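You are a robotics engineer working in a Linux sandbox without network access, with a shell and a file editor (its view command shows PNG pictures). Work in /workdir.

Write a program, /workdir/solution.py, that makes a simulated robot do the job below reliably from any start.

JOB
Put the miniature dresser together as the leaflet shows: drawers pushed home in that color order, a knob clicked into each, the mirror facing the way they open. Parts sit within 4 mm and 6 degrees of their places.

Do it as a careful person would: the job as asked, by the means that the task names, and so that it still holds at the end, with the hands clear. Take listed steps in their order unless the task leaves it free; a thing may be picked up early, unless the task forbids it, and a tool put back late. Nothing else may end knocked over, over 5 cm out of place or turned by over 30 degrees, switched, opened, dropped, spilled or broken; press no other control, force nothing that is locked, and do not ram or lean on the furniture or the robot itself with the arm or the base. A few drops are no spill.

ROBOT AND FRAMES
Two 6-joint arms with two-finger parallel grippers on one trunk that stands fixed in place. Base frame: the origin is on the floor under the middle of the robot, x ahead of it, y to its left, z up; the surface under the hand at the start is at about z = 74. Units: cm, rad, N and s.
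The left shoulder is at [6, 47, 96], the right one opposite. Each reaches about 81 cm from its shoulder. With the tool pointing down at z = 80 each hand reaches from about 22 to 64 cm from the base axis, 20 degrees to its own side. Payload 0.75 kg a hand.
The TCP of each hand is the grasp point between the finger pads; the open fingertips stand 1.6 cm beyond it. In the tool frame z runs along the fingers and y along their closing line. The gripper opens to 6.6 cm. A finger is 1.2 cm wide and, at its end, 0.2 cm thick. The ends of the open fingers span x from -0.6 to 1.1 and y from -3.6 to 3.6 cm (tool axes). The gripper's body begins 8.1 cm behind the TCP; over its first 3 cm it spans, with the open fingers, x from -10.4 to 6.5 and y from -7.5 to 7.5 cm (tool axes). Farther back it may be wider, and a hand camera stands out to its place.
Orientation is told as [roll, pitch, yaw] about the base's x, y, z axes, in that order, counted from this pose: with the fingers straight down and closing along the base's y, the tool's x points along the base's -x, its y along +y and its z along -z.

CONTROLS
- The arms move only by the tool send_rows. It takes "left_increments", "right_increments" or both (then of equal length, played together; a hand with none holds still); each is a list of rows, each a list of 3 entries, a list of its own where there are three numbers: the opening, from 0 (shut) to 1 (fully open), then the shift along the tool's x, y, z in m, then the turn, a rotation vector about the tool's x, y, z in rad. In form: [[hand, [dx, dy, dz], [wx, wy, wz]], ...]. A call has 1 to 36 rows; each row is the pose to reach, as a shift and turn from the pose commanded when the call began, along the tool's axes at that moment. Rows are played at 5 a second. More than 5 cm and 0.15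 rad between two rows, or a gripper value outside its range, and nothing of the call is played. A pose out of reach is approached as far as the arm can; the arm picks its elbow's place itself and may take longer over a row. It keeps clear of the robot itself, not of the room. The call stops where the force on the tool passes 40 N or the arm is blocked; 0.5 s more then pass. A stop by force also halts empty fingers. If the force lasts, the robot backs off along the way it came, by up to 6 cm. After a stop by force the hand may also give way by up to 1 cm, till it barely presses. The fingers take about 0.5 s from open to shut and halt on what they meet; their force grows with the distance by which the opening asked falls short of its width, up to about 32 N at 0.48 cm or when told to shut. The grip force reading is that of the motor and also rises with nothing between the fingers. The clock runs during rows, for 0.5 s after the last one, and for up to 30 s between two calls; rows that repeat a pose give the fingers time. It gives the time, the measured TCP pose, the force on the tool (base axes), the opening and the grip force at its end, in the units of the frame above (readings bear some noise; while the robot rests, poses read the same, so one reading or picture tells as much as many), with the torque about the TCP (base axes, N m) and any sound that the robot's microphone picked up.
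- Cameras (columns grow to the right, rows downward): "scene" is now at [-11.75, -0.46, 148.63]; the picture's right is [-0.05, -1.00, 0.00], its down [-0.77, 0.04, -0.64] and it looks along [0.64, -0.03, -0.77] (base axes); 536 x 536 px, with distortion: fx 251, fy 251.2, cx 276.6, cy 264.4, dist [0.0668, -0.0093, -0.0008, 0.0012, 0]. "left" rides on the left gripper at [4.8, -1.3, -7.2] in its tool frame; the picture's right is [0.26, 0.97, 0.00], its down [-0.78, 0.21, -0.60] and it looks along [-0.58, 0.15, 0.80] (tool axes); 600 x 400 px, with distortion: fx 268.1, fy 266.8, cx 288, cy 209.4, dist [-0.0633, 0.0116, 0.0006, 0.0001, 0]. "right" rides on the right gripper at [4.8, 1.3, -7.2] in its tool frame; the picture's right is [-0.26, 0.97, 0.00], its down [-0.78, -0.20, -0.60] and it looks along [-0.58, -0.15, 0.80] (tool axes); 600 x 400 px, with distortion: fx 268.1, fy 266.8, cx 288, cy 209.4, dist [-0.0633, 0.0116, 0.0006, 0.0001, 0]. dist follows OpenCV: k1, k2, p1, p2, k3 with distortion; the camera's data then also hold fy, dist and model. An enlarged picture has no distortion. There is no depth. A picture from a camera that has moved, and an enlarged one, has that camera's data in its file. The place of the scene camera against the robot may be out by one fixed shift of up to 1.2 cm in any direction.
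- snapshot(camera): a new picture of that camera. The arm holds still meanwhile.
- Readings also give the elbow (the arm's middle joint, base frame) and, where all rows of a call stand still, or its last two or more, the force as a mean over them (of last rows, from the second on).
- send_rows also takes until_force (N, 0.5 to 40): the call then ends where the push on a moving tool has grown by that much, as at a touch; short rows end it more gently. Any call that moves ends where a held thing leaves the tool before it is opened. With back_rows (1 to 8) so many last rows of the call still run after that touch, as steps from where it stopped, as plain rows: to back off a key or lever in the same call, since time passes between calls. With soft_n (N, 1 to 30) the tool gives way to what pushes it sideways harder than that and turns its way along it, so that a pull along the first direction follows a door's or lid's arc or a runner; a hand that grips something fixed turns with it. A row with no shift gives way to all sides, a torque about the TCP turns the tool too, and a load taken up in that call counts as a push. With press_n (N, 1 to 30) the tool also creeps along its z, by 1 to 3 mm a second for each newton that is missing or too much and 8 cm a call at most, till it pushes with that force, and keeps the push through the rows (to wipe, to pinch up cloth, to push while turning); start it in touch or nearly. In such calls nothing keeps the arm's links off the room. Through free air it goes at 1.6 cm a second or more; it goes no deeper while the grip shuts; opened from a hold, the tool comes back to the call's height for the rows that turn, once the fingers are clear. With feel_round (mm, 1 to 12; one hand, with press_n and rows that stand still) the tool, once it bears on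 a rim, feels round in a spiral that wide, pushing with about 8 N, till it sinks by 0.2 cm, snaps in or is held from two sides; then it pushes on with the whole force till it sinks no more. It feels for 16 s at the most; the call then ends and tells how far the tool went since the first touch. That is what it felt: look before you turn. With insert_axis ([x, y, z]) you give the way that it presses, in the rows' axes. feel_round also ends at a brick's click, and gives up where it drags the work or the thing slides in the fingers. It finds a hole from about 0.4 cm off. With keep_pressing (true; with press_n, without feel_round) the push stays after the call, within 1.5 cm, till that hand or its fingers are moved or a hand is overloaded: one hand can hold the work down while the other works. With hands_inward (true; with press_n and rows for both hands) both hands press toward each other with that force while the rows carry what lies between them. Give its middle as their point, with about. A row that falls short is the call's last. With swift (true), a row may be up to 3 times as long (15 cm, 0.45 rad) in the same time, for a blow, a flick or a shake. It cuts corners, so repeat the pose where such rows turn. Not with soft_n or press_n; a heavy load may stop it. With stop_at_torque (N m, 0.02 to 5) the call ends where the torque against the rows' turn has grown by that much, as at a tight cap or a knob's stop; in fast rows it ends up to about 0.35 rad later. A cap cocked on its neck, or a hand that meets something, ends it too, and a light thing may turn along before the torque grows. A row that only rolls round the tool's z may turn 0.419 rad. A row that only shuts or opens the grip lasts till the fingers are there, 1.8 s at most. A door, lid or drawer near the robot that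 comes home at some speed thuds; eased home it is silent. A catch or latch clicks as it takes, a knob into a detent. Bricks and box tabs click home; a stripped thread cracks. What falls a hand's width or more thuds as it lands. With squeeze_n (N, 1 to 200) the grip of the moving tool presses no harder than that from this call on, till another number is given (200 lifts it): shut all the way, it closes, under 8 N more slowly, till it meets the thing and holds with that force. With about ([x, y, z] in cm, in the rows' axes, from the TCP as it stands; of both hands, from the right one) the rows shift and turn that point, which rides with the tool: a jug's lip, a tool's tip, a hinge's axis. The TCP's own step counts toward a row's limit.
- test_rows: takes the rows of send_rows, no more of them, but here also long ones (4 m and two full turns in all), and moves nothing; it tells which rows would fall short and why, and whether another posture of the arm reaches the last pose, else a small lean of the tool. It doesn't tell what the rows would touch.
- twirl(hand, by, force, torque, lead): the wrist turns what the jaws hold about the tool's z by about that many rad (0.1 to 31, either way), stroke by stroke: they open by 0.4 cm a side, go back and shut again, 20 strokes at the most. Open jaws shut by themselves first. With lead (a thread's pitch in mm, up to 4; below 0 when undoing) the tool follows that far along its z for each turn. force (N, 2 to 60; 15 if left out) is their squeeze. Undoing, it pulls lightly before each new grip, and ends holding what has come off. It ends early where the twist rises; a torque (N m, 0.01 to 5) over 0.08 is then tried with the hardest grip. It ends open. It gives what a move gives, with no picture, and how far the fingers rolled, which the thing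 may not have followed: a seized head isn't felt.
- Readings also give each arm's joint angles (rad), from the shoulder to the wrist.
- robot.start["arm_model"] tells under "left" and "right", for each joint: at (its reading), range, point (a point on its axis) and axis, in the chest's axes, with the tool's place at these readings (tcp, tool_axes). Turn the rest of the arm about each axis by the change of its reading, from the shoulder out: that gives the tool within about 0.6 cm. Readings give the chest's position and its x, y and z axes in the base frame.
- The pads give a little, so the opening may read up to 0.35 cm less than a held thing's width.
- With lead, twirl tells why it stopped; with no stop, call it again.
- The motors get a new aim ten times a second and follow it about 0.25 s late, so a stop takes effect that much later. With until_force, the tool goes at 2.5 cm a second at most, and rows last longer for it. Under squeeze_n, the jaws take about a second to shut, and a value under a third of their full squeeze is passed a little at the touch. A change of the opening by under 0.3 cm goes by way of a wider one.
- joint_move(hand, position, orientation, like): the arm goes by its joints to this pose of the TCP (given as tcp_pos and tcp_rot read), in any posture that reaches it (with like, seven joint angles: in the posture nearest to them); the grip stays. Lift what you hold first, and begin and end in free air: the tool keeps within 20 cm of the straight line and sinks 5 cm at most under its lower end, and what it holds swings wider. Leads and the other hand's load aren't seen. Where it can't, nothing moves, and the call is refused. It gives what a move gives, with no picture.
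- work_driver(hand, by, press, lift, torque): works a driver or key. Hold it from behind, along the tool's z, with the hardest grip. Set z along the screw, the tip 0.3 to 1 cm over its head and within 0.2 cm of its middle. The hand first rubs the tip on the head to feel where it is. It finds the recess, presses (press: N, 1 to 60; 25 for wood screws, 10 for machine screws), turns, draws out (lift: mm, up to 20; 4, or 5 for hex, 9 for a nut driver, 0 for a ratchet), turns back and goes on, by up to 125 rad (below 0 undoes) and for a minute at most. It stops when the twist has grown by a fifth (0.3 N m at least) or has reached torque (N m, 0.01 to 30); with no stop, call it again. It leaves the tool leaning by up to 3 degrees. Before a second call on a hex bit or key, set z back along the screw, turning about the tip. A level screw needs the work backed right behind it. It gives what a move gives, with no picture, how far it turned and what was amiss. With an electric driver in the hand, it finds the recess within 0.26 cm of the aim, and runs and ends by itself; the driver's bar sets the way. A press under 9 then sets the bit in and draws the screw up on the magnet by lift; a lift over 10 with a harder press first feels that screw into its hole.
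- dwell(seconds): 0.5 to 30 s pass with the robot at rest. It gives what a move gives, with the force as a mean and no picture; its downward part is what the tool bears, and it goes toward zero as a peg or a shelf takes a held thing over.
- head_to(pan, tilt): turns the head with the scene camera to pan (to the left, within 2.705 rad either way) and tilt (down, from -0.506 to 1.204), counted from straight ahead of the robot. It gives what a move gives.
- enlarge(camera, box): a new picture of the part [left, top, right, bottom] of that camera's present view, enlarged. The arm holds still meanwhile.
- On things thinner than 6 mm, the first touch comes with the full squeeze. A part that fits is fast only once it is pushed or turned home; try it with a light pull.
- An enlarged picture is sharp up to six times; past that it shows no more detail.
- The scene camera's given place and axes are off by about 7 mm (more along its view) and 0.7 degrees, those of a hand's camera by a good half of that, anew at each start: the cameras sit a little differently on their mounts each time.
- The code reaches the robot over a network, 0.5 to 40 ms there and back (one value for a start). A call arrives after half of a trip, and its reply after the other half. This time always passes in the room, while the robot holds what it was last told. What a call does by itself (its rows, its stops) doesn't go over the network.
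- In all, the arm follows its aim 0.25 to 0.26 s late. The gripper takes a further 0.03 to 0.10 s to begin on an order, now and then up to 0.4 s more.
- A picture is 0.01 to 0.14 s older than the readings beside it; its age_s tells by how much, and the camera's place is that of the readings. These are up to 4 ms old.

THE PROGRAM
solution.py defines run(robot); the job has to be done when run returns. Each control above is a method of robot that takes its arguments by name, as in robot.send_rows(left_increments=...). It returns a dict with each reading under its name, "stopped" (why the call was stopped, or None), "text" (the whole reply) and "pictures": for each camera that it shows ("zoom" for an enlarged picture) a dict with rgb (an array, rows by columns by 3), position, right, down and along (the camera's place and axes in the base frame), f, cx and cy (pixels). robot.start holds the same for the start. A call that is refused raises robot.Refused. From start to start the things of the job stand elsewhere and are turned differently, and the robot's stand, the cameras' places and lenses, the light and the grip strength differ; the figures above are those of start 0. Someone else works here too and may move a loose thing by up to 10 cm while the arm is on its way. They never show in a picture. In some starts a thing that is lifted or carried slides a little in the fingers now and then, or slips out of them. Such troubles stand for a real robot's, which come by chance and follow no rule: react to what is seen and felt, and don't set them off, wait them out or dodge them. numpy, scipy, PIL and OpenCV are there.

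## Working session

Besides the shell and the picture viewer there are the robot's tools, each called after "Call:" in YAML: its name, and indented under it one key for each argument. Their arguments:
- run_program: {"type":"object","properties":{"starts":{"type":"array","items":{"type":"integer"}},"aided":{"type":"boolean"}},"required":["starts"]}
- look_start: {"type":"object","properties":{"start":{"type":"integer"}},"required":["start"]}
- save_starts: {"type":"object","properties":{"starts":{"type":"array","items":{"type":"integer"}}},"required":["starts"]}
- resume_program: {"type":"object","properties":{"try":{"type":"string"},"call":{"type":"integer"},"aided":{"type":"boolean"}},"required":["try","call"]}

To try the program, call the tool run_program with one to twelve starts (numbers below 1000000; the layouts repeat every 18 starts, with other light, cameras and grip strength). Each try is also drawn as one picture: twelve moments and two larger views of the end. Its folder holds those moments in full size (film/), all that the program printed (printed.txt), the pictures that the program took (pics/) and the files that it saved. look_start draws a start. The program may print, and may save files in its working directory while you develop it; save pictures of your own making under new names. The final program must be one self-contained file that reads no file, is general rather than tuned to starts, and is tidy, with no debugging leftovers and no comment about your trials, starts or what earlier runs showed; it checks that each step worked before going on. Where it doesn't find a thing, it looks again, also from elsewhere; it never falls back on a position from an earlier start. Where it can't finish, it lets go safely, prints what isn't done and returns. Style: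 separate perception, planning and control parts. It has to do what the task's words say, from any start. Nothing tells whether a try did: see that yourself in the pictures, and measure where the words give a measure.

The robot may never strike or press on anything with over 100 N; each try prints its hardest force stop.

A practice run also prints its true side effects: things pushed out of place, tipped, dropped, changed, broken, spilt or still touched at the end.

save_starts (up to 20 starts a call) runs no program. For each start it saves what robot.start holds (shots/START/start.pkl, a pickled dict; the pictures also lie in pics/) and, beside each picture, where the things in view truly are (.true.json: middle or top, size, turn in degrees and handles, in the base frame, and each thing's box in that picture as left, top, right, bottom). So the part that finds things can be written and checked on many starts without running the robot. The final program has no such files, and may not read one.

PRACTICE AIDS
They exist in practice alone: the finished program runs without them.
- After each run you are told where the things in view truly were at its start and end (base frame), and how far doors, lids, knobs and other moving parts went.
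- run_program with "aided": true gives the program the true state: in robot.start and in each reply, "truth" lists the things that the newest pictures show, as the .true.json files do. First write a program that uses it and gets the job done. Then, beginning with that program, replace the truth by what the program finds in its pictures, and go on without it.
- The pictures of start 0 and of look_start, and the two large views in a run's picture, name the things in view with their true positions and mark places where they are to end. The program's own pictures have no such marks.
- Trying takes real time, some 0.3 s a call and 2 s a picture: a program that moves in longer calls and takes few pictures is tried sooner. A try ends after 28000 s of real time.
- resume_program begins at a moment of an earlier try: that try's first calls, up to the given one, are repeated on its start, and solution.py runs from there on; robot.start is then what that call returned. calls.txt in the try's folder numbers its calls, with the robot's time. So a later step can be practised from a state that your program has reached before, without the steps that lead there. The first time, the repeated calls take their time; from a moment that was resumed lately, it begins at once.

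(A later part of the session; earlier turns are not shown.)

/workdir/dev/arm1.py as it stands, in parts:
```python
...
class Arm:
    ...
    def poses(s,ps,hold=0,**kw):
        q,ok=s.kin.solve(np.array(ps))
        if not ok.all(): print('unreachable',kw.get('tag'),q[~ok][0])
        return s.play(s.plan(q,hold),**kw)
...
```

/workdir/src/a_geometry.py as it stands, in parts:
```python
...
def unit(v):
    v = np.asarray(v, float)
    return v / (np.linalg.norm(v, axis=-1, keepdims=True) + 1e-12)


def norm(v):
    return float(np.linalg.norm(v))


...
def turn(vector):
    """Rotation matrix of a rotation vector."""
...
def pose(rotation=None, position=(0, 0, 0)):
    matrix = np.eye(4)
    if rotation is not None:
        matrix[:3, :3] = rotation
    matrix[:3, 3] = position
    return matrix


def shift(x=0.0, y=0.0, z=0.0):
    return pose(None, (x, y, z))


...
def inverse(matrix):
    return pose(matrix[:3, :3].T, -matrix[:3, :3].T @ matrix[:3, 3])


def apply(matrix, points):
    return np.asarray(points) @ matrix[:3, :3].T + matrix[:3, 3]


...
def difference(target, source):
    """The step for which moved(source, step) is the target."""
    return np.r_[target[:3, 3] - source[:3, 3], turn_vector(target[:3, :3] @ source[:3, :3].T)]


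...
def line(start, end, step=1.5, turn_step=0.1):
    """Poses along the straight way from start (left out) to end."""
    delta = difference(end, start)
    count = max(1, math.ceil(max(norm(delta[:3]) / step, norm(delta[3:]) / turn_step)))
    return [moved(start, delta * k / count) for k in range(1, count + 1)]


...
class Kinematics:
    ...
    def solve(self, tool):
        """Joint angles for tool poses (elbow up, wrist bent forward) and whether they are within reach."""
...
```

```bash
cd /workdir && cat > src/b_shapes.py <<'E'


# ======================================================================================
# Shapes of the parts
# ======================================================================================

UNKNOWN, BENCH, MAHOGANY, OAK, COPPER, CREAM, GREEN, TEAL, BLUE, ROBOT, HOLE, GLASS, BRASS = range(13)


class Piece:
    """A convex solid swept between two outlines, with its face planes and its edges."""

    def __init__(self, lower, upper, material, round_sides=False, rims=(True, True)):
        lower, upper = np.asarray(lower, float), np.asarray(upper, float)
        self.material, self.points = material, np.vstack([lower, upper])
        self.centre = self.points.mean(0)
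        self.radius = np.linalg.norm(self.points - self.centre, axis=1).max()
        after, above = np.roll(lower, -1, 0), np.roll(upper, -1, 0)
        cap = np.cross(lower - lower.mean(0), after - lower.mean(0)).sum(0)
        normals = unit(np.vstack([np.cross(above - lower, upper - after), cap, cap]))
        anchors = np.vstack([(lower + after + upper + above) / 4, lower.mean(0), upper.mean(0)])
        normals *= np.sign(((anchors - self.centre) * normals).sum(1))[:, None]
        self.normals, self.offsets = normals, (normals * anchors).sum(1)
        sides, count = normals[:-2], len(lower)
        before = np.roll(sides, 1, 0)
        smooth = (sides * before).sum(1) > (0.0 if round_sides else 0.85)
        edges = [(lower, upper, sides, before, smooth)]
        for ring, following, normal, sharp in ((lower, after, normals[-2], rims[0]), (upper, above, normals[-1], rims[1])):
            if sharp:
                edges.append((ring, following, sides, np.tile(normal, (count, 1)), np.zeros(count, bool)))
        self.edges = [np.concatenate(column) for column in zip(*edges)]


def prism(outline, axis, low, high, material, **options):
    """An outline in the two other axes (in rising order), drawn out along an axis."""
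    outline = np.asarray(outline, float)
    return Piece(np.insert(outline, axis, low, 1), np.insert(outline, axis, high, 1), material, **options)


def block(xs, ys, zs, material):
    return prism([(xs[0], ys[0]), (xs[1], ys[0]), (xs[1], ys[1]), (xs[0], ys[1])], 2, zs[0], zs[1], material)


def ellipse(a, b, centre=(0, 0), count=16):
    angles = (np.arange(count) + 0.5) * 2 * np.pi / count
    return np.c_[np.cos(angles) * a, np.sin(angles) * b] + centre


def rounded(half_x, half_y, radius, centre=(0, 0), steps=3):
    corners = [(1, 1), (-1, 1), (-1, -1), (1, -1)]
    return np.array([(sx * (half_x - radius) + radius * math.cos(a), sy * (half_y - radius) + radius * math.sin(a))
                     for k, (sx, sy) in enumerate(corners)
                     for a in (k + np.arange(steps + 1) / steps) * np.pi / 2]) + centre


def lathe(profile, material, centre=(0, 0), count=16):
    """A turned solid about a vertical axis; the profile lists (height, radius)."""
    rings = [np.insert(ellipse(r, r, centre, count), 2, z, 1) for z, r in profile]
    return [Piece(rings[k], rings[k + 1], material, round_sides=True)
            for k in range(len(rings) - 1) if profile[k + 1][0] > profile[k][0]]


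def mark(outline, axis, level, outward, material=HOLE):
    """A hole or an inlay, drawn as a film on a face."""
    return prism(outline, axis, level - 0.01 * outward, level + 0.004 * outward, material, round_sides=True, rims=(False, True))


class Shape:
    """The pieces that a camera sees, and the boxes (low corner, high corner) that a hand must keep off."""

    def __init__(self, name, pieces, boxes=None):
        self.name, self.pieces = name, pieces
        self.points = np.vstack([piece.points for piece in pieces])
        self.low, self.high = self.points.min(0), self.points.max(0)
        self.centre, self.radius = (self.low + self.high) / 2, norm(self.high - self.low) / 2
        self.hull = self.points[ConvexHull(self.points).vertices]
        self.boxes = np.array([(self.low, self.high)] if boxes is None else boxes, float)
        self.edges = [np.concatenate(column) for column in zip(*(piece.edges for piece in pieces))]
E
cat > dev/shapes_par.py <<'E'
D=dict(base_lo=2.8,base_hi=3.6,wall_top=22.5,wall_out=6.3,wall_mid=5.85,wall_in=5.4,front=-4.7,back_in=4.3,back_out=4.7,g0=8.2,pitch=4.75,gw=.65,
 dow_x=5.85,dow_f=-2.8,dow_b=2.8,dow_r=.28,dow_h=.5,dow_t=.15,leg_x=5.6,leg_y=4.0,l0=.45,l1=.55,l2=.38,l3=.75,l4=.5,l5=.65,lz1=.3,lz2=.7,lz3=1.8,lz4=2.3,base_r=.4,
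 sh_c=.3,sh_t=.5,sh_w=11.5,sh_d=8.9,
 dr_w=10.6,dr_h=4.0,dr_f=.6,dr_bw=10.2,dr_lo=-1.9,dr_hi=1.7,dr_fl=.3,dr_t=.3,dr_hole=.33,dr_hz=0.,
 tp_t=.7,tp_r=.4,tp_hx=5.85,tp_hf=-2.8,tp_hb=2.8,tp_hr=.33,bs_w=3.5,bs_d=1.1,bs_y=1.2,bs_r=.5,sl_w=1.7,sl_d=.32,sl_y=1.2,tp_h=2.4,
 mi_a=2.9,mi_b=3.2,mi_t=.4,mi_ga=2.4,mi_gb=2.7,mi_sw=2.,mi_s0=1.2,mi_s1=2.2,mi_tw=1.5,mi_tt=.2,mi_st=.35,
 k_peg=.8,k_pr=.27,k_pt=.17,k_fr=.7,k_fh=.2,k_nr=.42,k_n1=.65,k_h0=.9,k_h1=1.7,k_tr=.58,k_hr=.85,k_br=.6,
 rk_x=10.35,rk_y=6.65,rk_h=1.4,rk_c=0.,hd_w=4.2,hd_h=1.1,hd_p=2.5,hd_r=.36)
def make(D):
    d=type('d',(),D); S={}
    P=[prism(rounded(6.7,5.1,d.base_r),2,d.base_lo,d.base_hi,MAHOGANY),block((-d.wall_out,d.wall_out),(d.back_in,d.back_out),(d.base_hi,d.wall_top),OAK)]
    cuts=[d.base_hi]+[d.g0+k*d.pitch+s*d.gw/2 for k in range(3) for s in (-1,1)]+[d.wall_top]
    for s in (-1,1):
        P.append(block((s*d.wall_mid,s*d.wall_out),(d.front,d.back_in),(d.base_hi,d.wall_top),MAHOGANY))
        for k in range(4): P.append(block((s*d.wall_in,s*d.wall_mid),(d.front,d.back_in),cuts[2*k:2*k+2],MAHOGANY))
        for y in (d.dow_f,d.dow_b): P+=lathe([(d.wall_top,d.dow_r),(d.wall_top+d.dow_h,d.dow_r),(23.4,d.dow_t)],OAK,(s*d.dow_x,y),10)
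        for y in (-d.leg_y,d.leg_y): P+=lathe([(0,d.l0),(d.lz1,d.l1),(d.lz2,d.l2),(d.lz3,d.l3),(d.lz4,d.l4),(d.base_lo,d.l5)],MAHOGANY,(s*d.leg_x,y),10)
    S['carcass']=Shape('carcass',P)
    S['shelf']=Shape('shelf',[prism(rounded(d.sh_w/2,d.sh_d/2,d.sh_c,steps=1),2,-d.sh_t/2,d.sh_t/2,OAK)])
    for name,m in (('cream',CREAM),('green',GREEN),('teal',TEAL),('blue',BLUE)):
        w=d.dr_bw/2; fl=d.dr_lo+d.dr_fl
        P=[block((-d.dr_w/2,d.dr_w/2),(0,d.dr_f),(-d.dr_h/2,d.dr_h/2),m),mark(ellipse(d.dr_hole,d.dr_hole,(0,d.dr_hz),12),1,0,-1),
           block((-w,w),(d.dr_f,8.9),(d.dr_lo,fl),OAK),block((-w,w),(8.9-d.dr_t,8.9),(fl,d.dr_hi),m)]
        P+=[block((s*w,s*(w-d.dr_t)),(d.dr_f,8.9),(fl,d.dr_hi),m) for s in (-1,1)]
        S[name]=Shape(name,P)
    P=[prism(rounded(7,5.45,d.tp_r),2,0,d.tp_t,MAHOGANY),prism(rounded(d.bs_w,d.bs_d,d.bs_r,(0,d.bs_y)),2,d.tp_t,d.tp_h,MAHOGANY),mark(rounded(d.sl_w,d.sl_d,d.sl_d*.95,(0,d.sl_y)),2,d.tp_h,1)]
    P+=[mark(ellipse(d.tp_hr,d.tp_hr,(s*d.tp_hx,y),12),2,d.tp_t,1) for s in (-1,1) for y in (d.tp_hf,d.tp_hb)]
    S['top']=Shape('top',P)
    c=(0,8.1-d.mi_b)
    S['mirror']=Shape('mirror',[prism(ellipse(d.mi_a,d.mi_b,c,32),1,-d.mi_t,d.mi_t,COPPER),mark(ellipse(d.mi_ga,d.mi_gb,c,32),1,-d.mi_t,-1,GLASS),
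        block((-d.mi_sw,d.mi_sw),(-d.mi_st,d.mi_st),(d.mi_s0,d.mi_s1),COPPER),block((-d.mi_tw,d.mi_tw),(-d.mi_tt,d.mi_tt),(0,d.mi_s0),COPPER)])
    t=2.8-d.k_peg
    S['knob']=Shape('knob',lathe([(-d.k_peg,d.k_pt),(-d.k_peg+.15,d.k_pr),(0,d.k_pr)],BRASS,count=10)+lathe([(0,d.k_fr),(d.k_fh,d.k_fr),(d.k_fh,d.k_nr),(d.k_n1,d.k_nr),(d.k_n1,d.k_br),(d.k_h0,d.k_hr),(d.k_h1,d.k_hr),(t,d.k_tr)],COPPER))
    S['rack']=Shape('rack',[block((-d.rk_x+d.rk_c,d.rk_x+d.rk_c),(-d.rk_y,d.rk_y),(0,d.rk_h),OAK)])
    S['holder']=Shape('holder',[block((-d.hd_w,d.hd_w),(-d.hd_w,d.hd_w),(0,d.hd_h),OAK)]+[mark(ellipse(d.hd_r,d.hd_r,(a*d.hd_p,b*d.hd_p),12),2,d.hd_h,1) for a in (-1,1) for b in (-1,1)])
    S['bench']=Shape('bench',[block((0,90),(-90,90),(70,74),BENCH)])
    return S
E
cat > src/c_vision.py <<'E'


# ======================================================================================
# Perception: fitting shapes to pictures
# ======================================================================================

class Frame:
    """A node in the tree of poses. It may carry a shape, and may be uncertain."""

    def __init__(self, local, parent=None, shape=None, name=None):
        self.local, self.parent, self.shape = np.array(local, float), parent, shape
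        self.name = name or (shape.name if shape else "")

    @property
    def world(self):
        return self.local if self.parent is None else self.parent.world @ self.local

    def put(self, world):
        self.local = world if self.parent is None else inverse(self.parent.world) @ world

    def attach(self, parent):
        world = self.world
        self.parent = parent
        self.put(world)

    def under(self, other):
        return self is other or (self.parent is not None and self.parent.under(other))

    @property
    def middle(self):
        return apply(self.world, self.shape.centre) if self.shape else self.world[:3, 3]


class Freedom:
    """How far a frame may be off: standard deviations along and about given axes (cm, degrees)."""

    def __init__(self, node, shifts, turns, axes=None, pivot=None):
        self.node, self.prior = node, node.local.copy()
        world = node.world
        axes = np.eye(3) if axes is None else axes[:3, :3]
        pivot = node.middle if pivot is None else pivot
        self.basis = inverse(world) @ pose(axes, pivot)
        self.sigma = np.r_[np.broadcast_to(shifts, 3), np.radians(np.broadcast_to(turns, 3))]
        self.value = np.zeros(6)

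    def set(self, value):
        self.value = value
        step = value * self.sigma
        self.node.local = self.prior @ self.basis @ pose(turn(step[3:]), step[:3]) @ inverse(self.basis)

    def motion(self, points):
        """How points riding on the frame move with each of the six values: (n, 6, 3)."""
        here = self.node.world @ self.basis
        axes = (here[:3, :3] @ turn(-self.value[3:] * self.sigma[3:])).T
        out = np.empty((len(points), 6, 3))
        out[:, :3] = axes
        out[:, 3:] = np.cross(axes[None], (points - here[:3, 3])[:, None])
        return out * self.sigma[:, None]


class View:
    """A picture without distortion, and the camera frame that it was taken from."""

    def __init__(self, picture, camera, palette=None):
        self.camera, self.palette = camera, palette
        self.f, self.centre = float(picture["f"]), np.array([picture["cx"], picture["cy"]], float) - 0.5
        rgb = np.asarray(picture["rgb"])
        self.size = np.array(rgb.shape[1::-1])
        if picture.get("dist") is not None:
            lens = np.array([[self.f, 0, self.centre[0]], [0, picture.get("fy", self.f), self.centre[1]], [0, 0, 1]])
            ideal = lens.copy()
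            ideal[1, 1] = self.f
            maps = cv2.initUndistortRectifyMap(lens, np.asarray(picture["dist"], float), None, ideal, rgb.shape[1::-1], cv2.CV_32FC1)
            rgb = cv2.remap(rgb, *maps, cv2.INTER_LINEAR, borderMode=cv2.BORDER_REPLICATE)
        self.image = cv2.GaussianBlur(rgb.astype(np.float32), (0, 0), 0.7)
        self.maps = {}

    def project(self, points):
        local = apply(inverse(self.camera.world), points)
        depth = np.maximum(local[..., 2], 0.5)
        return local[..., :2] / depth[..., None] * self.f + self.centre, local[..., 2]

    def rays(self, pixels):
        pixels = np.atleast_2d(pixels)
        return unit(np.c_[(pixels - self.centre) / self.f, np.ones(len(pixels))]) @ self.camera.world[:3, :3].T

    def on_level(self, pixels, height):
        eye, rays = self.camera.world[:3, 3], self.rays(pixels)
        return eye + rays * ((height - eye[2]) / np.minimum(rays[:, 2], -1e-3))[:, None]

    def inside(self, pixels, margin=3):
        return ((pixels > margin) & (pixels < self.size - 1 - margin)).all(-1)

    def sample(self, pixels):
        flat = np.asarray(pixels, np.float32).reshape(len(pixels), -1, 2)
        out = cv2.remap(self.image, flat, None, cv2.INTER_LINEAR, borderMode=cv2.BORDER_REPLICATE)
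        return out.reshape(np.shape(pixels)[:-1] + (3,))


def cast(eye, rays, bodies):
    """First hit of each ray: distance, index of the body (-1 for none), material and surface normal."""
    count = len(rays)
    distance, owner = np.full(count, 1e4), np.full(count, -1)
    material, normal = np.zeros(count, int), np.zeros((count, 3))

    def near(start, ways, centre, radius):
        to_centre = centre - start
        along = ways @ to_centre
        return np.flatnonzero((to_centre @ to_centre - along * along < radius * radius) & (along > -radius))

    for index, body in enumerate(bodies):
        world, shape = body.world, body.shape
        chosen = near(eye, rays, apply(world, shape.centre), shape.radius)
        if not len(chosen):
            continue
        start, ways = (eye - world[:3, 3]) @ world[:3, :3], rays[chosen] @ world[:3, :3]
        for piece in shape.pieces:
            some = near(start, ways, piece.centre, piece.radius)
            if not len(some):
                continue
            slope = ways[some] @ piece.normals.T
            crossing = (piece.offsets - piece.normals @ start) / np.where(slope == 0, 1e-12, slope)
            entries = np.where(slope < 0, crossing, -1e9)
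            face, entry = entries.argmax(1), entries.max(1)
            hit = (entry < np.where(slope >= 0, crossing, 1e9).min(1)) & (entry > 0) & (entry < distance[chosen[some]])
            ids = chosen[some[hit]]
            distance[ids], owner[ids], material[ids] = entry[hit], index, piece.material
            normal[ids] = piece.normals[face[hit]] @ world[:3, :3].T
    return distance, owner, material, normal


class Outline:
    """The edges of one body that a view should show, as short strokes with the materials on their sides."""

    def __init__(self, view, body, scenery, budget=220, margin=4):
        self.view, self.body = view, body
        world, eye = body.world, view.camera.world[:3, 3]
        start, end, normal_a, normal_b, smooth = body.shape.edges
        to_eye = apply(inverse(world), eye) - start
        front_a, front_b = (to_eye * normal_a).sum(1) > 0, (to_eye * normal_b).sum(1) > 0
        ids = np.flatnonzero(np.where(smooth, front_a != front_b, front_a | front_b))
        (a, depth_a), (b, depth_b) = view.project(apply(world, start[ids])), view.project(apply(world, end[ids]))
        length = np.minimum(np.linalg.norm(b - a, axis=1), 2000) * (np.minimum(depth_a, depth_b) > 1)
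        spacing = float(np.clip(length.sum() / (3 * budget), 7, 22))
        counts = np.where(length > 1, np.ceil(length / spacing), 0).astype(int)
        edge = np.repeat(np.arange(len(ids)), counts)
        share = (np.arange(len(edge)) - np.repeat(np.cumsum(counts) - counts, counts) + 0.5) / counts[edge]
        self.edge, self.share = ids[edge], share
        self.points = start[self.edge] + share[:, None] * (end - start)[self.edge]
        self.pixels = view.project(apply(world, self.points))[0]
        self.across = unit((b - a)[edge][:, ::-1] * (1, -1))
        self.length = (length / np.maximum(counts, 1))[edge]
        self.weight = np.minimum(self.length / 8, 1)
        self.sides = np.zeros((len(edge), 2), int)
        self.own = np.zeros((len(edge), 2), bool)
        self.keep(view.inside(self.pixels, margin))
        if len(self.edge):
            self.sort_out([body] + [other for other in scenery if other is not body], eye)

    def keep(self, mask):
        for name in ("edge", "share", "points", "pixels", "across", "length", "weight", "sides", "own"):
            setattr(self, name, getattr(self, name)[mask])

    def sort_out(self, bodies, eye):
        """Drop hidden strokes and those with the same surface on both sides."""
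        count = len(self.edge)
        pixels = np.vstack([self.pixels, self.pixels - 1.5 * self.across, self.pixels + 1.5 * self.across])
        rays = self.view.rays(pixels)
        distance, owner, material, normal = (np.reshape(v, (3, count) + v.shape[1:]) for v in cast(eye, rays, bodies))
        spots = eye + rays.reshape(3, count, 3) * distance[..., None]
        reach = np.linalg.norm(apply(self.body.world, self.points) - eye, axis=1)
        step = np.abs(((spots[2] - spots[1]) * normal[1]).sum(1))
        contrast = np.select([material[1] != material[2], (normal[1] * normal[2]).sum(1) < 0.88, step > 0.2], [1.0, 0.6, 0.4], 0.0)
        self.weight, self.sides, self.own = self.weight * contrast, material[1:].T, owner[1:].T == 0
        self.keep((distance[0] > reach - 0.06) & self.own.any(1) & (contrast > 0) & (self.sides != ROBOT).all(1)
                  if self.body.shape.pieces[0].material != ROBOT else (distance[0] > reach - 0.06) & (contrast > 0))

    def measure(self, reach):
        """Find the edges in the picture within reach (pixels) across each stroke."""
        steps = np.arange(-reach - 4, reach + 5)
        along = self.across[:, ::-1] * (1, -1) * np.minimum(self.length, 14)[:, None]
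        grid = (self.pixels[:, None, None] + along[:, None, None] * np.linspace(-0.4, 0.4, 5)[None, :, None, None]
                + self.across[:, None, None] * steps[None, None, :, None])
        profile = self.view.sample(grid).mean(1)
        slope = profile[:, 2:] - profile[:, :-2]
        size = np.linalg.norm(slope, axis=2)
        left, middle, right = size[:, 2:-4], size[:, 3:-3], size[:, 4:-2]
        before, after = profile[:, 2:-6], profile[:, 6:-2]
        level = (before + after).mean(2) / 2 + 12
        tint = np.linalg.norm(unit(before + 6) - unit(after + 6), axis=2)
        contrast = middle / level + 1.5 * tint
        strength = np.where((middle >= left) & (middle > right) & (middle > 1.5), contrast / (contrast + 0.15), 0)
        if self.view.palette is not None:
            for side, colours in enumerate((before, after)):
                likeness = self.view.palette.likeness(colours, self.sides[:, side, None])
                floor = np.where(self.own[:, side], 0.15, 0.5)[:, None]
                strength = strength * (floor + (1 - floor) * likeness)
        best = np.argsort(-strength, axis=1)[:, :max(3, min(10, reach // 2))]
        rows = np.arange(len(best))[:, None]
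        bend = np.minimum((left - 2 * middle + right)[rows, best], -1e-6)
        self.found = best - reach + np.clip(0.5 * (left - right)[rows, best] / bend, -0.5, 0.5)
        self.strength = strength[rows, best]

    def flow(self, freedoms):
        """Pixel motion of each stroke with each value of the freedoms: (n, 6 per freedom, 2)."""
        points, camera = apply(self.body.world, self.points), self.view.camera.world
        local = apply(inverse(camera), points)
        out = np.zeros((len(points), 6 * len(freedoms), 2))
        for k, freedom in enumerate(freedoms):
            sign = int(self.body.under(freedom.node)) - int(self.view.camera.under(freedom.node))
            if sign:
                motion = freedom.motion(points) @ camera[:3, :3] * sign
                out[:, 6 * k:6 * k + 6] = (motion[..., :2] - motion[..., 2:] * (local[:, :2] / local[:, 2:])[:, None]) \
                    * (self.view.f / local[:, 2])[:, None, None]
        return out


class Fit:
    """Moves the free frames till the outlines of the given bodies lie on the edges in the views."""

    def __init__(self, views, bodies, freedoms, scenery):
        self.views, self.bodies, self.freedoms, self.scenery = views, bodies, freedoms, scenery
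        self.outlines, self.covariance = [], np.eye(6 * len(freedoms))

    @property
    def values(self):
        return np.concatenate([freedom.value for freedom in self.freedoms])

    def set(self, values):
        for freedom, value in zip(self.freedoms, values.reshape(-1, 6)):
            freedom.set(value)

    def linearise(self, reach, redraw=True):
        if redraw:
            outlines = (Outline(view, body, self.scenery) for view in self.views for body in self.bodies)
            self.outlines = [outline for outline in outlines if len(outline.edge) > 3]
        for outline in self.outlines:
            outline.pixels = outline.view.project(apply(outline.body.world, outline.points))[0]
            outline.measure(reach)
        if not self.outlines:
            return False
        self.slopes = np.vstack([np.einsum("ndk,nk->nd", o.flow(self.freedoms), o.across) for o in self.outlines])
        self.found, self.strength, self.weight = (np.concatenate([getattr(o, name) for o in self.outlines])
                                                  for name in ("found", "strength", "weight"))
        return True

    def support(self, steps, blur):
        """How well each edge found suits its stroke after each of these steps: (steps, strokes, edges)."""
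        miss = self.found - (steps @ self.slopes.T)[..., None]
        return self.strength * np.exp(-0.5 * np.minimum((miss / blur) ** 2, 50)), miss

    def climb(self, steps, blurs):
        """Expectation and maximisation from each starting step, with ever sharper matching."""
        start = self.values
        for blur in blurs:
            support, miss = self.support(steps, blur)
            support = support ** 2
            total = support.sum(2)
            pull = (support * miss).sum(2) / (total + 1e-9)
            weight = 0.3 * self.weight * total / (total + 0.04) / blur ** 2
            information = np.einsum("hn,ni,nj->hij", weight, self.slopes, self.slopes, optimize=True) + np.eye(len(start))
            steps = steps + np.linalg.solve(information, ((weight * pull) @ self.slopes - start - steps)[..., None])[..., 0]
        scores = self.support(steps, blurs[-1])[0].max(2) @ self.weight - 0.5 * ((start + steps) ** 2).sum(1)
        best = scores.argmax()
        self.covariance, self.score = np.linalg.inv(information[best]), scores[best]
        return steps[best]

    def search(self, reach, random, tries=1500):
        """One round that tries many steps of up to about reach pixels."""
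        if not self.linearise(reach):
            return
        grip = (self.slopes.T * self.weight) @ self.slopes / self.weight.sum()
        spread = np.linalg.inv(np.eye(len(grip)) + grip * (4.0 / reach) ** 2)
        steps = random.standard_normal((tries, len(grip))) @ np.linalg.cholesky(spread).T * random.uniform(0.2, 1.3, (tries, 1))
        blur, grid = max(1.5, reach / 7), np.arange(-reach - 1, reach + 2)
        table = (self.strength[:, None] * np.exp(-0.5 * ((self.found[:, None] - grid[:, None]) / blur) ** 2)).max(2)
        table[:, [0, -1]] = 0
        cells = np.clip(np.rint(steps @ self.slopes.T).astype(int) + reach + 1, 0, len(grid) - 1)
        scores = table[np.arange(len(table)), cells] @ self.weight - 0.5 * ((self.values + steps) ** 2).sum(1)
        starts = np.vstack([0 * steps[:1], steps[np.argsort(-scores)[:9]]])
        self.set(self.values + self.climb(starts, np.geomspace(blur * 1.3, 1.1, 7)))

    def polish(self, redraw=True):
        if self.linearise(4, redraw):
            self.set(self.values + self.climb(np.zeros((1, 6 * len(self.freedoms))), (1.5, 1.2, 1.0, 0.8, 0.8)))

    def run(self, reaches=(16, 8)):
        random = np.random.default_rng(0)
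        for reach in reaches:
            self.search(reach, random)
        self.polish()
        return self

    def match(self, body=None, view=None):
        """The share of the expected edges that are seen in place, and how many strokes were looked for."""
        seen = total = 0.0
        for o in self.outlines:
            if body in (None, o.body) and view in (None, o.view):
                miss = o.found - ((o.view.project(apply(o.body.world, o.points))[0] - o.pixels) * o.across).sum(1)[:, None]
                seen += (np.minimum(o.strength / 0.5, 1) * np.exp(-0.5 * (miss / 1.2) ** 2)).max(1) @ o.weight
                total += o.weight.sum()
        return seen / max(total, 1e-6), total
E
cat > dev/vt.py <<'E'
# dev tools for vision tests
import pickle,json,time,sys,glob,os
for _f in ('src/a_geometry.py','src/b_shapes.py','src/c_vision.py','dev/shapes_par.py'): exec(compile(open('/workdir/'+_f).read(),_f,'exec'))
np.set_printoptions(precision=2,suppress=True,linewidth=170)
if os.path.exists('/workdir/dev/dims.json'): D.update(json.load(open('/workdir/dev/dims.json')))
def campose(p): return pose(Rotation.from_matrix(np.c_[p['right'],p['down'],p['along']]).as_matrix(),p['position'])
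def loadpic(path):
    j=json.load(open(path[:-4]+'.json')); j['rgb']=cv2.imread(path)[...,::-1].copy(); return j
def from_truth(things,S):
    B=[]
    for t in things:
        n=t['name']; c=np.array(t['centre']); R=turn(Z*np.radians(t['yaw']))
        key=[k for k,w in (('carcass','miniature'),('top','dresser top'),('shelf','shelf'),('mirror','mirror'),('knob','knob'),('cream','cream d'),('green','green d'),('teal','teal d'),('blue','blue d')) if w in n]
        if not key: continue
        k=key[0]
        if k=='shelf': R=R@turn(-X*np.pi/2)
        if k in ('cream','green','teal','blue'): R=R@turn(-X*np.pi/2)
        if k=='carcass' and t['tilt']>45: R=R@turn(-X*np.radians(t['tilt']))
        if k=='knob' and t['tilt']>20:
            if t['tilt']<170: continue
            R=R@turn(X*np.pi)
        B.append(Frame(pose(R,c-R@S[k].centre),None,S[k]))
        if k=='mirror':
            B.append(Frame(shift(c[0]+8.2,c[1],74),None,S['rack'])); B.append(Frame(shift(c[0]+1,c[1]-14.5,74),None,S['holder']))
    return B
def draw(view,bodies,scenery,sc=1,gain=1.3):
    im=cv2.resize(np.clip(view.image[...,::-1]*gain,0,255).astype(np.uint8),None,fx=sc,fy=sc,interpolation=cv2.INTER_CUBIC)
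    for b in bodies:
        o=Outline(view,b,scenery)
        if not len(o.edge): continue
        o.measure(4); q=(np.minimum(o.strength/.5,1)*np.exp(-.5*(o.found/1.2)**2)).max(1)
        for p,n,l,g in zip(o.pixels,o.across,o.length,q):
            t=n[::-1]*(1,-1)*l*.3; f=lambda v:tuple(int(x) for x in ((v+.5)*sc-.5)*16)
            cv2.line(im,f(p-t),f(p+t),(0,255,0) if g>.45 else (255,0,255),1,cv2.LINE_AA,4)
    return im
def sheet(ims,cols,out='/workdir/v/a.png',sc=1):
    H=max(i.shape[0] for i in ims); W=max(i.shape[1] for i in ims)
    ims=[cv2.copyMakeBorder(i,0,H-i.shape[0],0,W-i.shape[1],0) for i in ims]
    while len(ims)%cols: ims.append(np.zeros((H,W,3),np.uint8))
    im=np.vstack([np.hstack(ims[i:i+cols]) for i in range(0,len(ims),cols)])
    cv2.imwrite(out,cv2.resize(im,None,fx=sc,fy=sc,interpolation=cv2.INTER_AREA))
E
cat > dev/t3.py <<'E'
exec(open('/workdir/dev/vt.py').read())
S=make(D)
d=pickle.load(open('runs/006_start1/survey.pkl','rb')); tr=d['truth']; tr=tr['things'] if isinstance(tr,dict) else tr
B=from_truth(tr,S); sc=B+[Frame(np.eye(4),None,S['bench'])]
cam=Frame(campose(d['full'])); V=[View(p,cam) for p in d['tiles']]
print([(v.f,v.centre) for v in V])
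t=time.time()
F=Fit(V,[b for b in B if b.name not in('rack','holder')],[Freedom(cam,1,.7)],sc).run((40,20,8)); print(time.time()-t,F.match(),difference(cam.world,campose(d['full']))*[1,1,1,57,57,57])
F=Fit(V,B,[Freedom(cam,.3,.2)]+[Freedom(b,(.5,.5,0) if b.name in('rack','holder') else .04,.3) for b in B],sc).run((8,)); print(time.time()-t,[(b.name,round(F.match(b)[0],2)) for b in B])
sheet([draw(v,B,sc,1.5) for v in V[1:]],2)
E
python dev/t3.py
```

```text
[(1158.5, array([671.6, 264.7])), (1158.5, array([377.6, 264.7])), (1158.5, array([ 81.6, 264.7])), (1161.4, array([-211. ,  264.7]))]
0.7588090896606445 (np.float64(0.8030040396217971), np.float64(2068.9575471124394)) [-0.34  0.95  0.7   0.11 -0.18 -0.49]
3.667168140411377 [('carcass', np.float64(0.77)), ('shelf', np.float64(0.93)), ('shelf', np.float64(0.95)), ('shelf', np.float64(0.96)), ('top', np.float64(0.93)), ('mirror', np.float64(0.74)), ('rack', np.float64(0.71)), ('holder', np.float64(0.97)), ('blue', np.float64(0.89)), ('teal', np.float64(0.9)), ('green', np.float64(0.82)), ('cream', np.float64(0.71)), ('knob', np.float64(0.87)), ('knob', np.float64(0.84)), ('knob', np.float64(0.84)), ('knob', np.float64(0.87))]
```

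View /workdir/v/a.png

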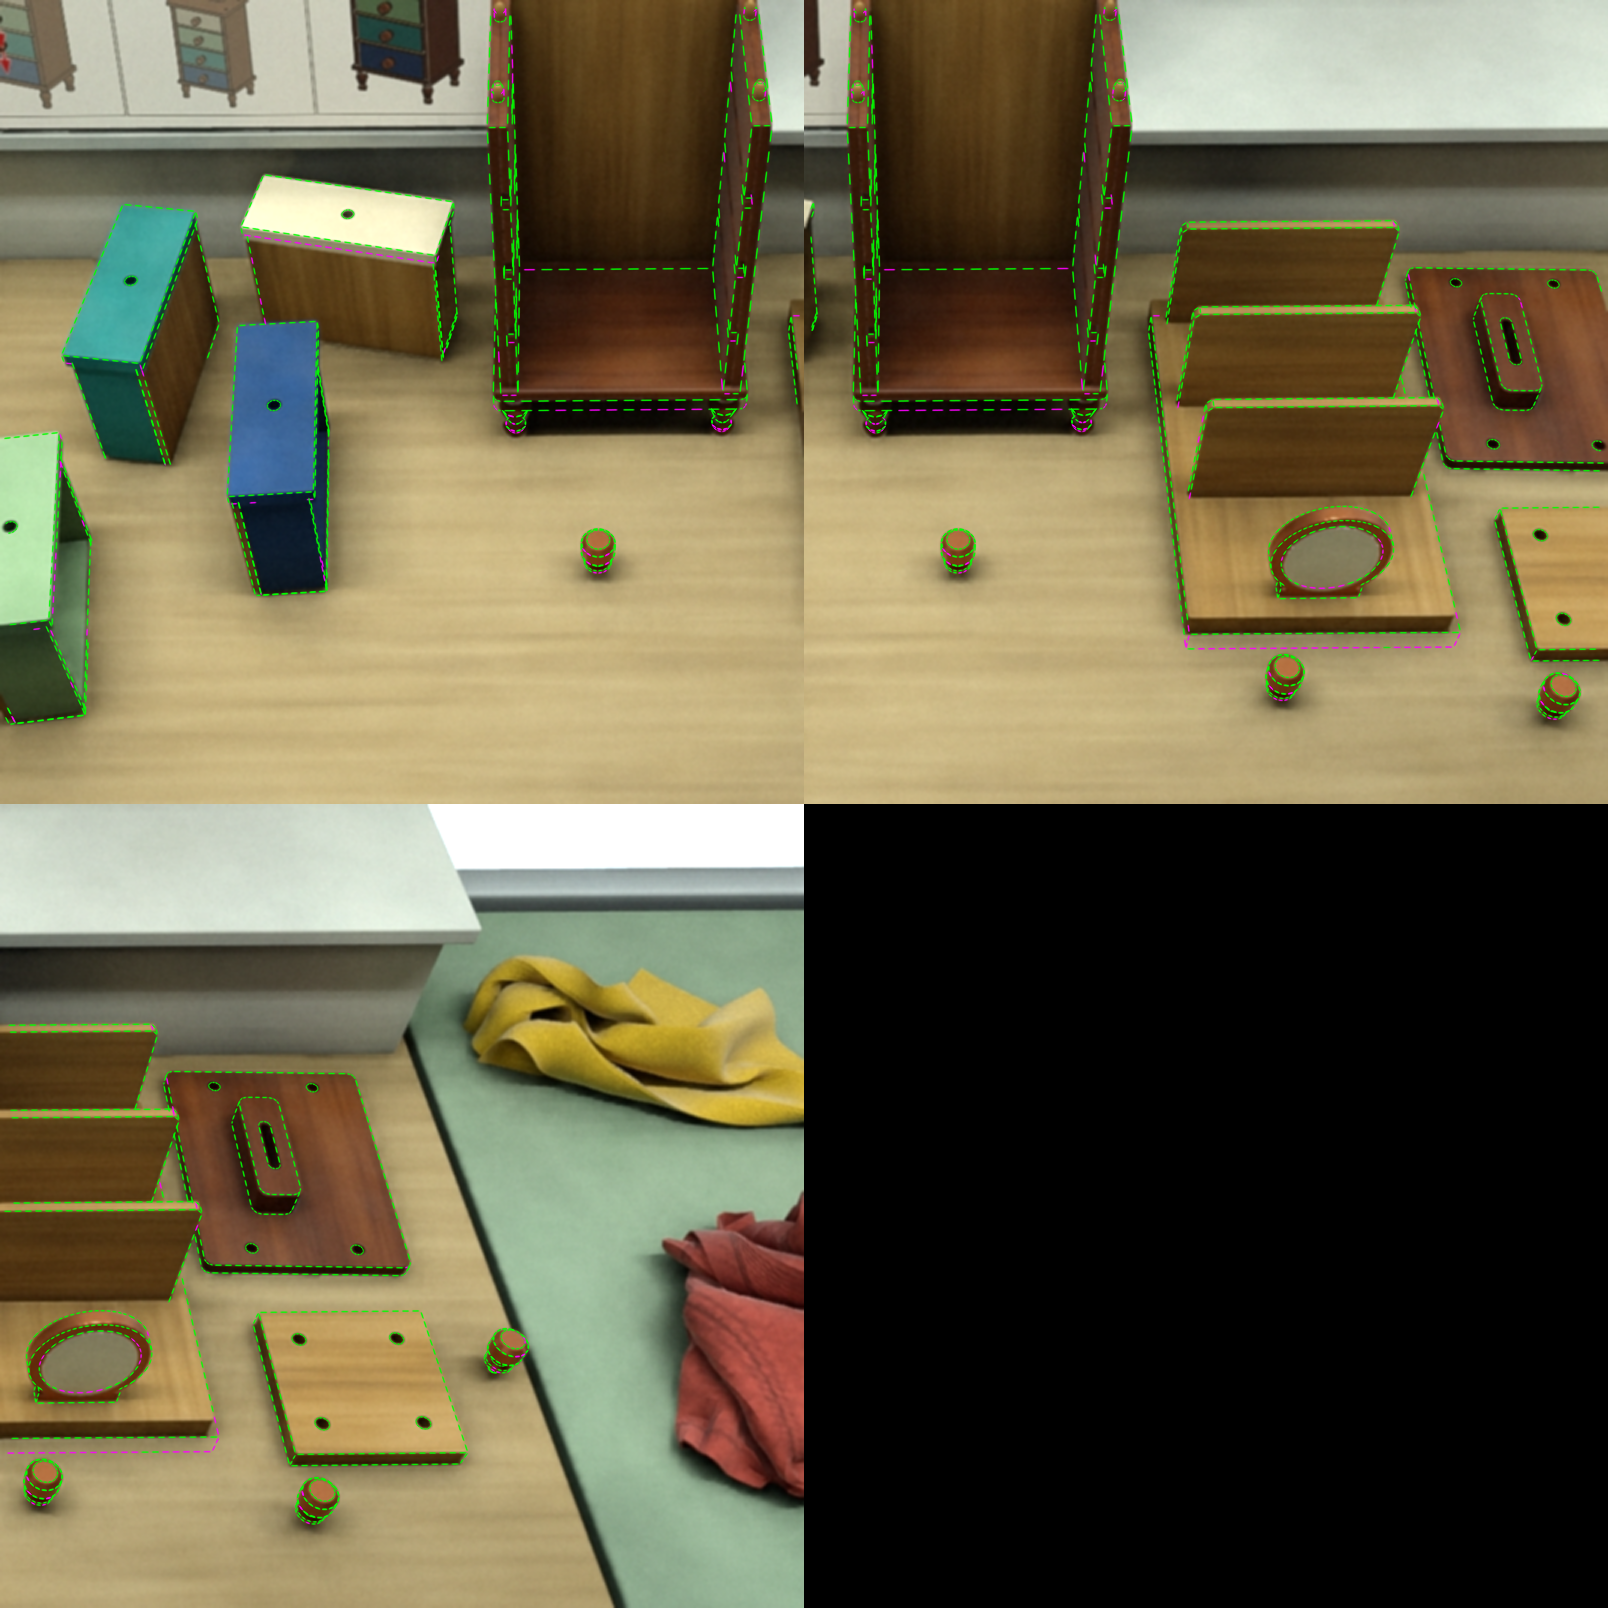

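```bash
cd /workdir && echo '{"dr_f":1.0,"rk_c":0.0,"base_lo":3.0}' > dev/dims.json && sed -i 's/c\[0\]+8.2/c[0]+9.0/' dev/vt.py && cat > dev/t4.py <<'E'
exec(open('/workdir/dev/vt.py').read())
S=make(D); out=[]
for s in range(9):
    d=pickle.load(open(f'runs/006_start{s}/survey.pkl','rb')); tr=d['truth']; tr=tr['things'] if isinstance(tr,dict) else tr
    B=from_truth(tr,S); sc=B+[Frame(np.eye(4),None,S['bench'])]
    cam=Frame(campose(d['full'])); V=[View(p,cam) for p in d['tiles']]
    F=Fit(V,[b for b in B if b.name not in('rack','holder')],[Freedom(cam,1,.7)],sc).run((40,20,8))
    print(s,round(F.match()[0],2),difference(cam.world,campose(d['full']))*[1,1,1,57,57,57],end=' ')
    for b in B:
        if b.name in('rack','holder'):
            w=b.world.copy(); f=Fit(V,[b],[Freedom(b,(.5,.5,0),(0,0,2))],sc).run((16,8)); print(b.name,(difference(b.world,w)*57**(np.arange(6)>2))[[0,1,5]],round(f.match()[0],2),end=' ')
    print()
    C=[]
    for v in V:
        g=np.stack(np.meshgrid(np.arange(4,532,3),np.arange(4,532,3)),-1).astype(float); n=g.shape[0]
        dist,own,mat,nor=cast(cam.world[:3,3],v.rays(g.reshape(-1,2)),sc); P=cam.world[:3,3]+v.rays(g.reshape(-1,2))*dist[:,None]
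        c=[b for b in B if b.name=='mirror'][0].world[:3,3]
        mat[(mat==BENCH)&((abs(P[:,0]-c[0]-5)>15)|(abs(P[:,1]-c[1]-15)>35))]=0
        m=mat.reshape(n,n).astype(np.uint8); k=np.ones((2,2),np.uint8); ok=(cv2.erode(m,k)==cv2.dilate(m,k))&(m>0)
        C.append(np.c_[v.sample(g)[ok],m[ok]])
    out.append(np.vstack(C))
pickle.dump(out,open('dev/colours.pkl','wb'))
E
python dev/t4.py && cat > dev/t5.py <<'E'
import pickle,numpy as np,cv2
np.set_printoptions(precision=2,suppress=True,linewidth=170)
out=pickle.load(open('dev/colours.pkl','rb'))
names='UNKNOWN BENCH MAHOGANY OAK COPPER CREAM GREEN TEAL BLUE ROBOT HOLE GLASS BRASS'.split()
A=[]
for C in out:
    ref=np.median(C[C[:,3]==1,:3],0); print(ref)
    L=np.log(C[:,:3]/ref*[170,152,105]+8); A.append(np.c_[L[:,0]-L[:,1],L[:,1]-L[:,2],L.mean(1),C[:,3]])
A=np.vstack(A)
col={1:(120,200,220),2:(30,30,130),3:(0,130,190),4:(0,90,255),5:(200,150,200),6:(100,220,100),7:(160,160,0),8:(200,50,0),10:(0,0,0),11:(150,150,150)}
im=np.full((600,1800,3),255,np.uint8)
rng=np.random.default_rng(0)
for m,c in col.items():
    a=A[A[:,3]==m]; print(names[m],len(a),np.percentile(a[:,:3],[5,50,95],axis=0).T.tolist().__repr__()[:0],*np.percentile(a[:,:3],[5,50,95],axis=0).T)
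    for p in a[rng.integers(0,len(a),1500)]:
        cv2.circle(im,(int(330+p[0]*280),int(350-p[1]*280)),1,c,-1); cv2.circle(im,(int(900+p[0]*280),int(1150-p[2]*200)),1,c,-1); cv2.circle(im,(int(1450+p[1]*280),int(1150-p[2]*200)),1,c,-1)
cv2.imwrite('v/a.png',im)
E
python dev/t5.py
```

```text
0 0.83 [ 0.34  0.39 -0.1   0.53 -0.1   0.25] rack [-0.12 -0.03 -0.06] 0.89 holder [ 0.03 -0.01  0.01] 0.94 
1 0.81 [-0.3   0.98  0.72  0.09 -0.15 -0.49] rack [-0.12 -0.03  0.05] 0.9 holder [ 0.02 -0.04  0.07] 0.97 
2 0.82 [ 0.22 -0.85 -0.25  0.15  0.1   0.2 ] rack [-0.12 -0.03  0.03] 0.91 holder [ 0.03 -0.    0.08] 0.97 
3 0.85 [ 0.21  0.55 -0.02  0.14  0.42  0.91] rack [-0.12 -0.05  0.05] 0.91 holder [ 0.04 -0.01 -0.05] 0.95 Traceback (most recent call last):
  File "/workdir/dev/t4.py", line 5, in <module>
    B=from_truth(tr,S); sc=B+[Frame(np.eye(4),None,S['bench'])]
  File "<string>", line 12, in from_truth
KeyError: 'yaw'
python3.13: can't open file '/workdir/dev/t5.py': [Errno 2] No such file or directory
```

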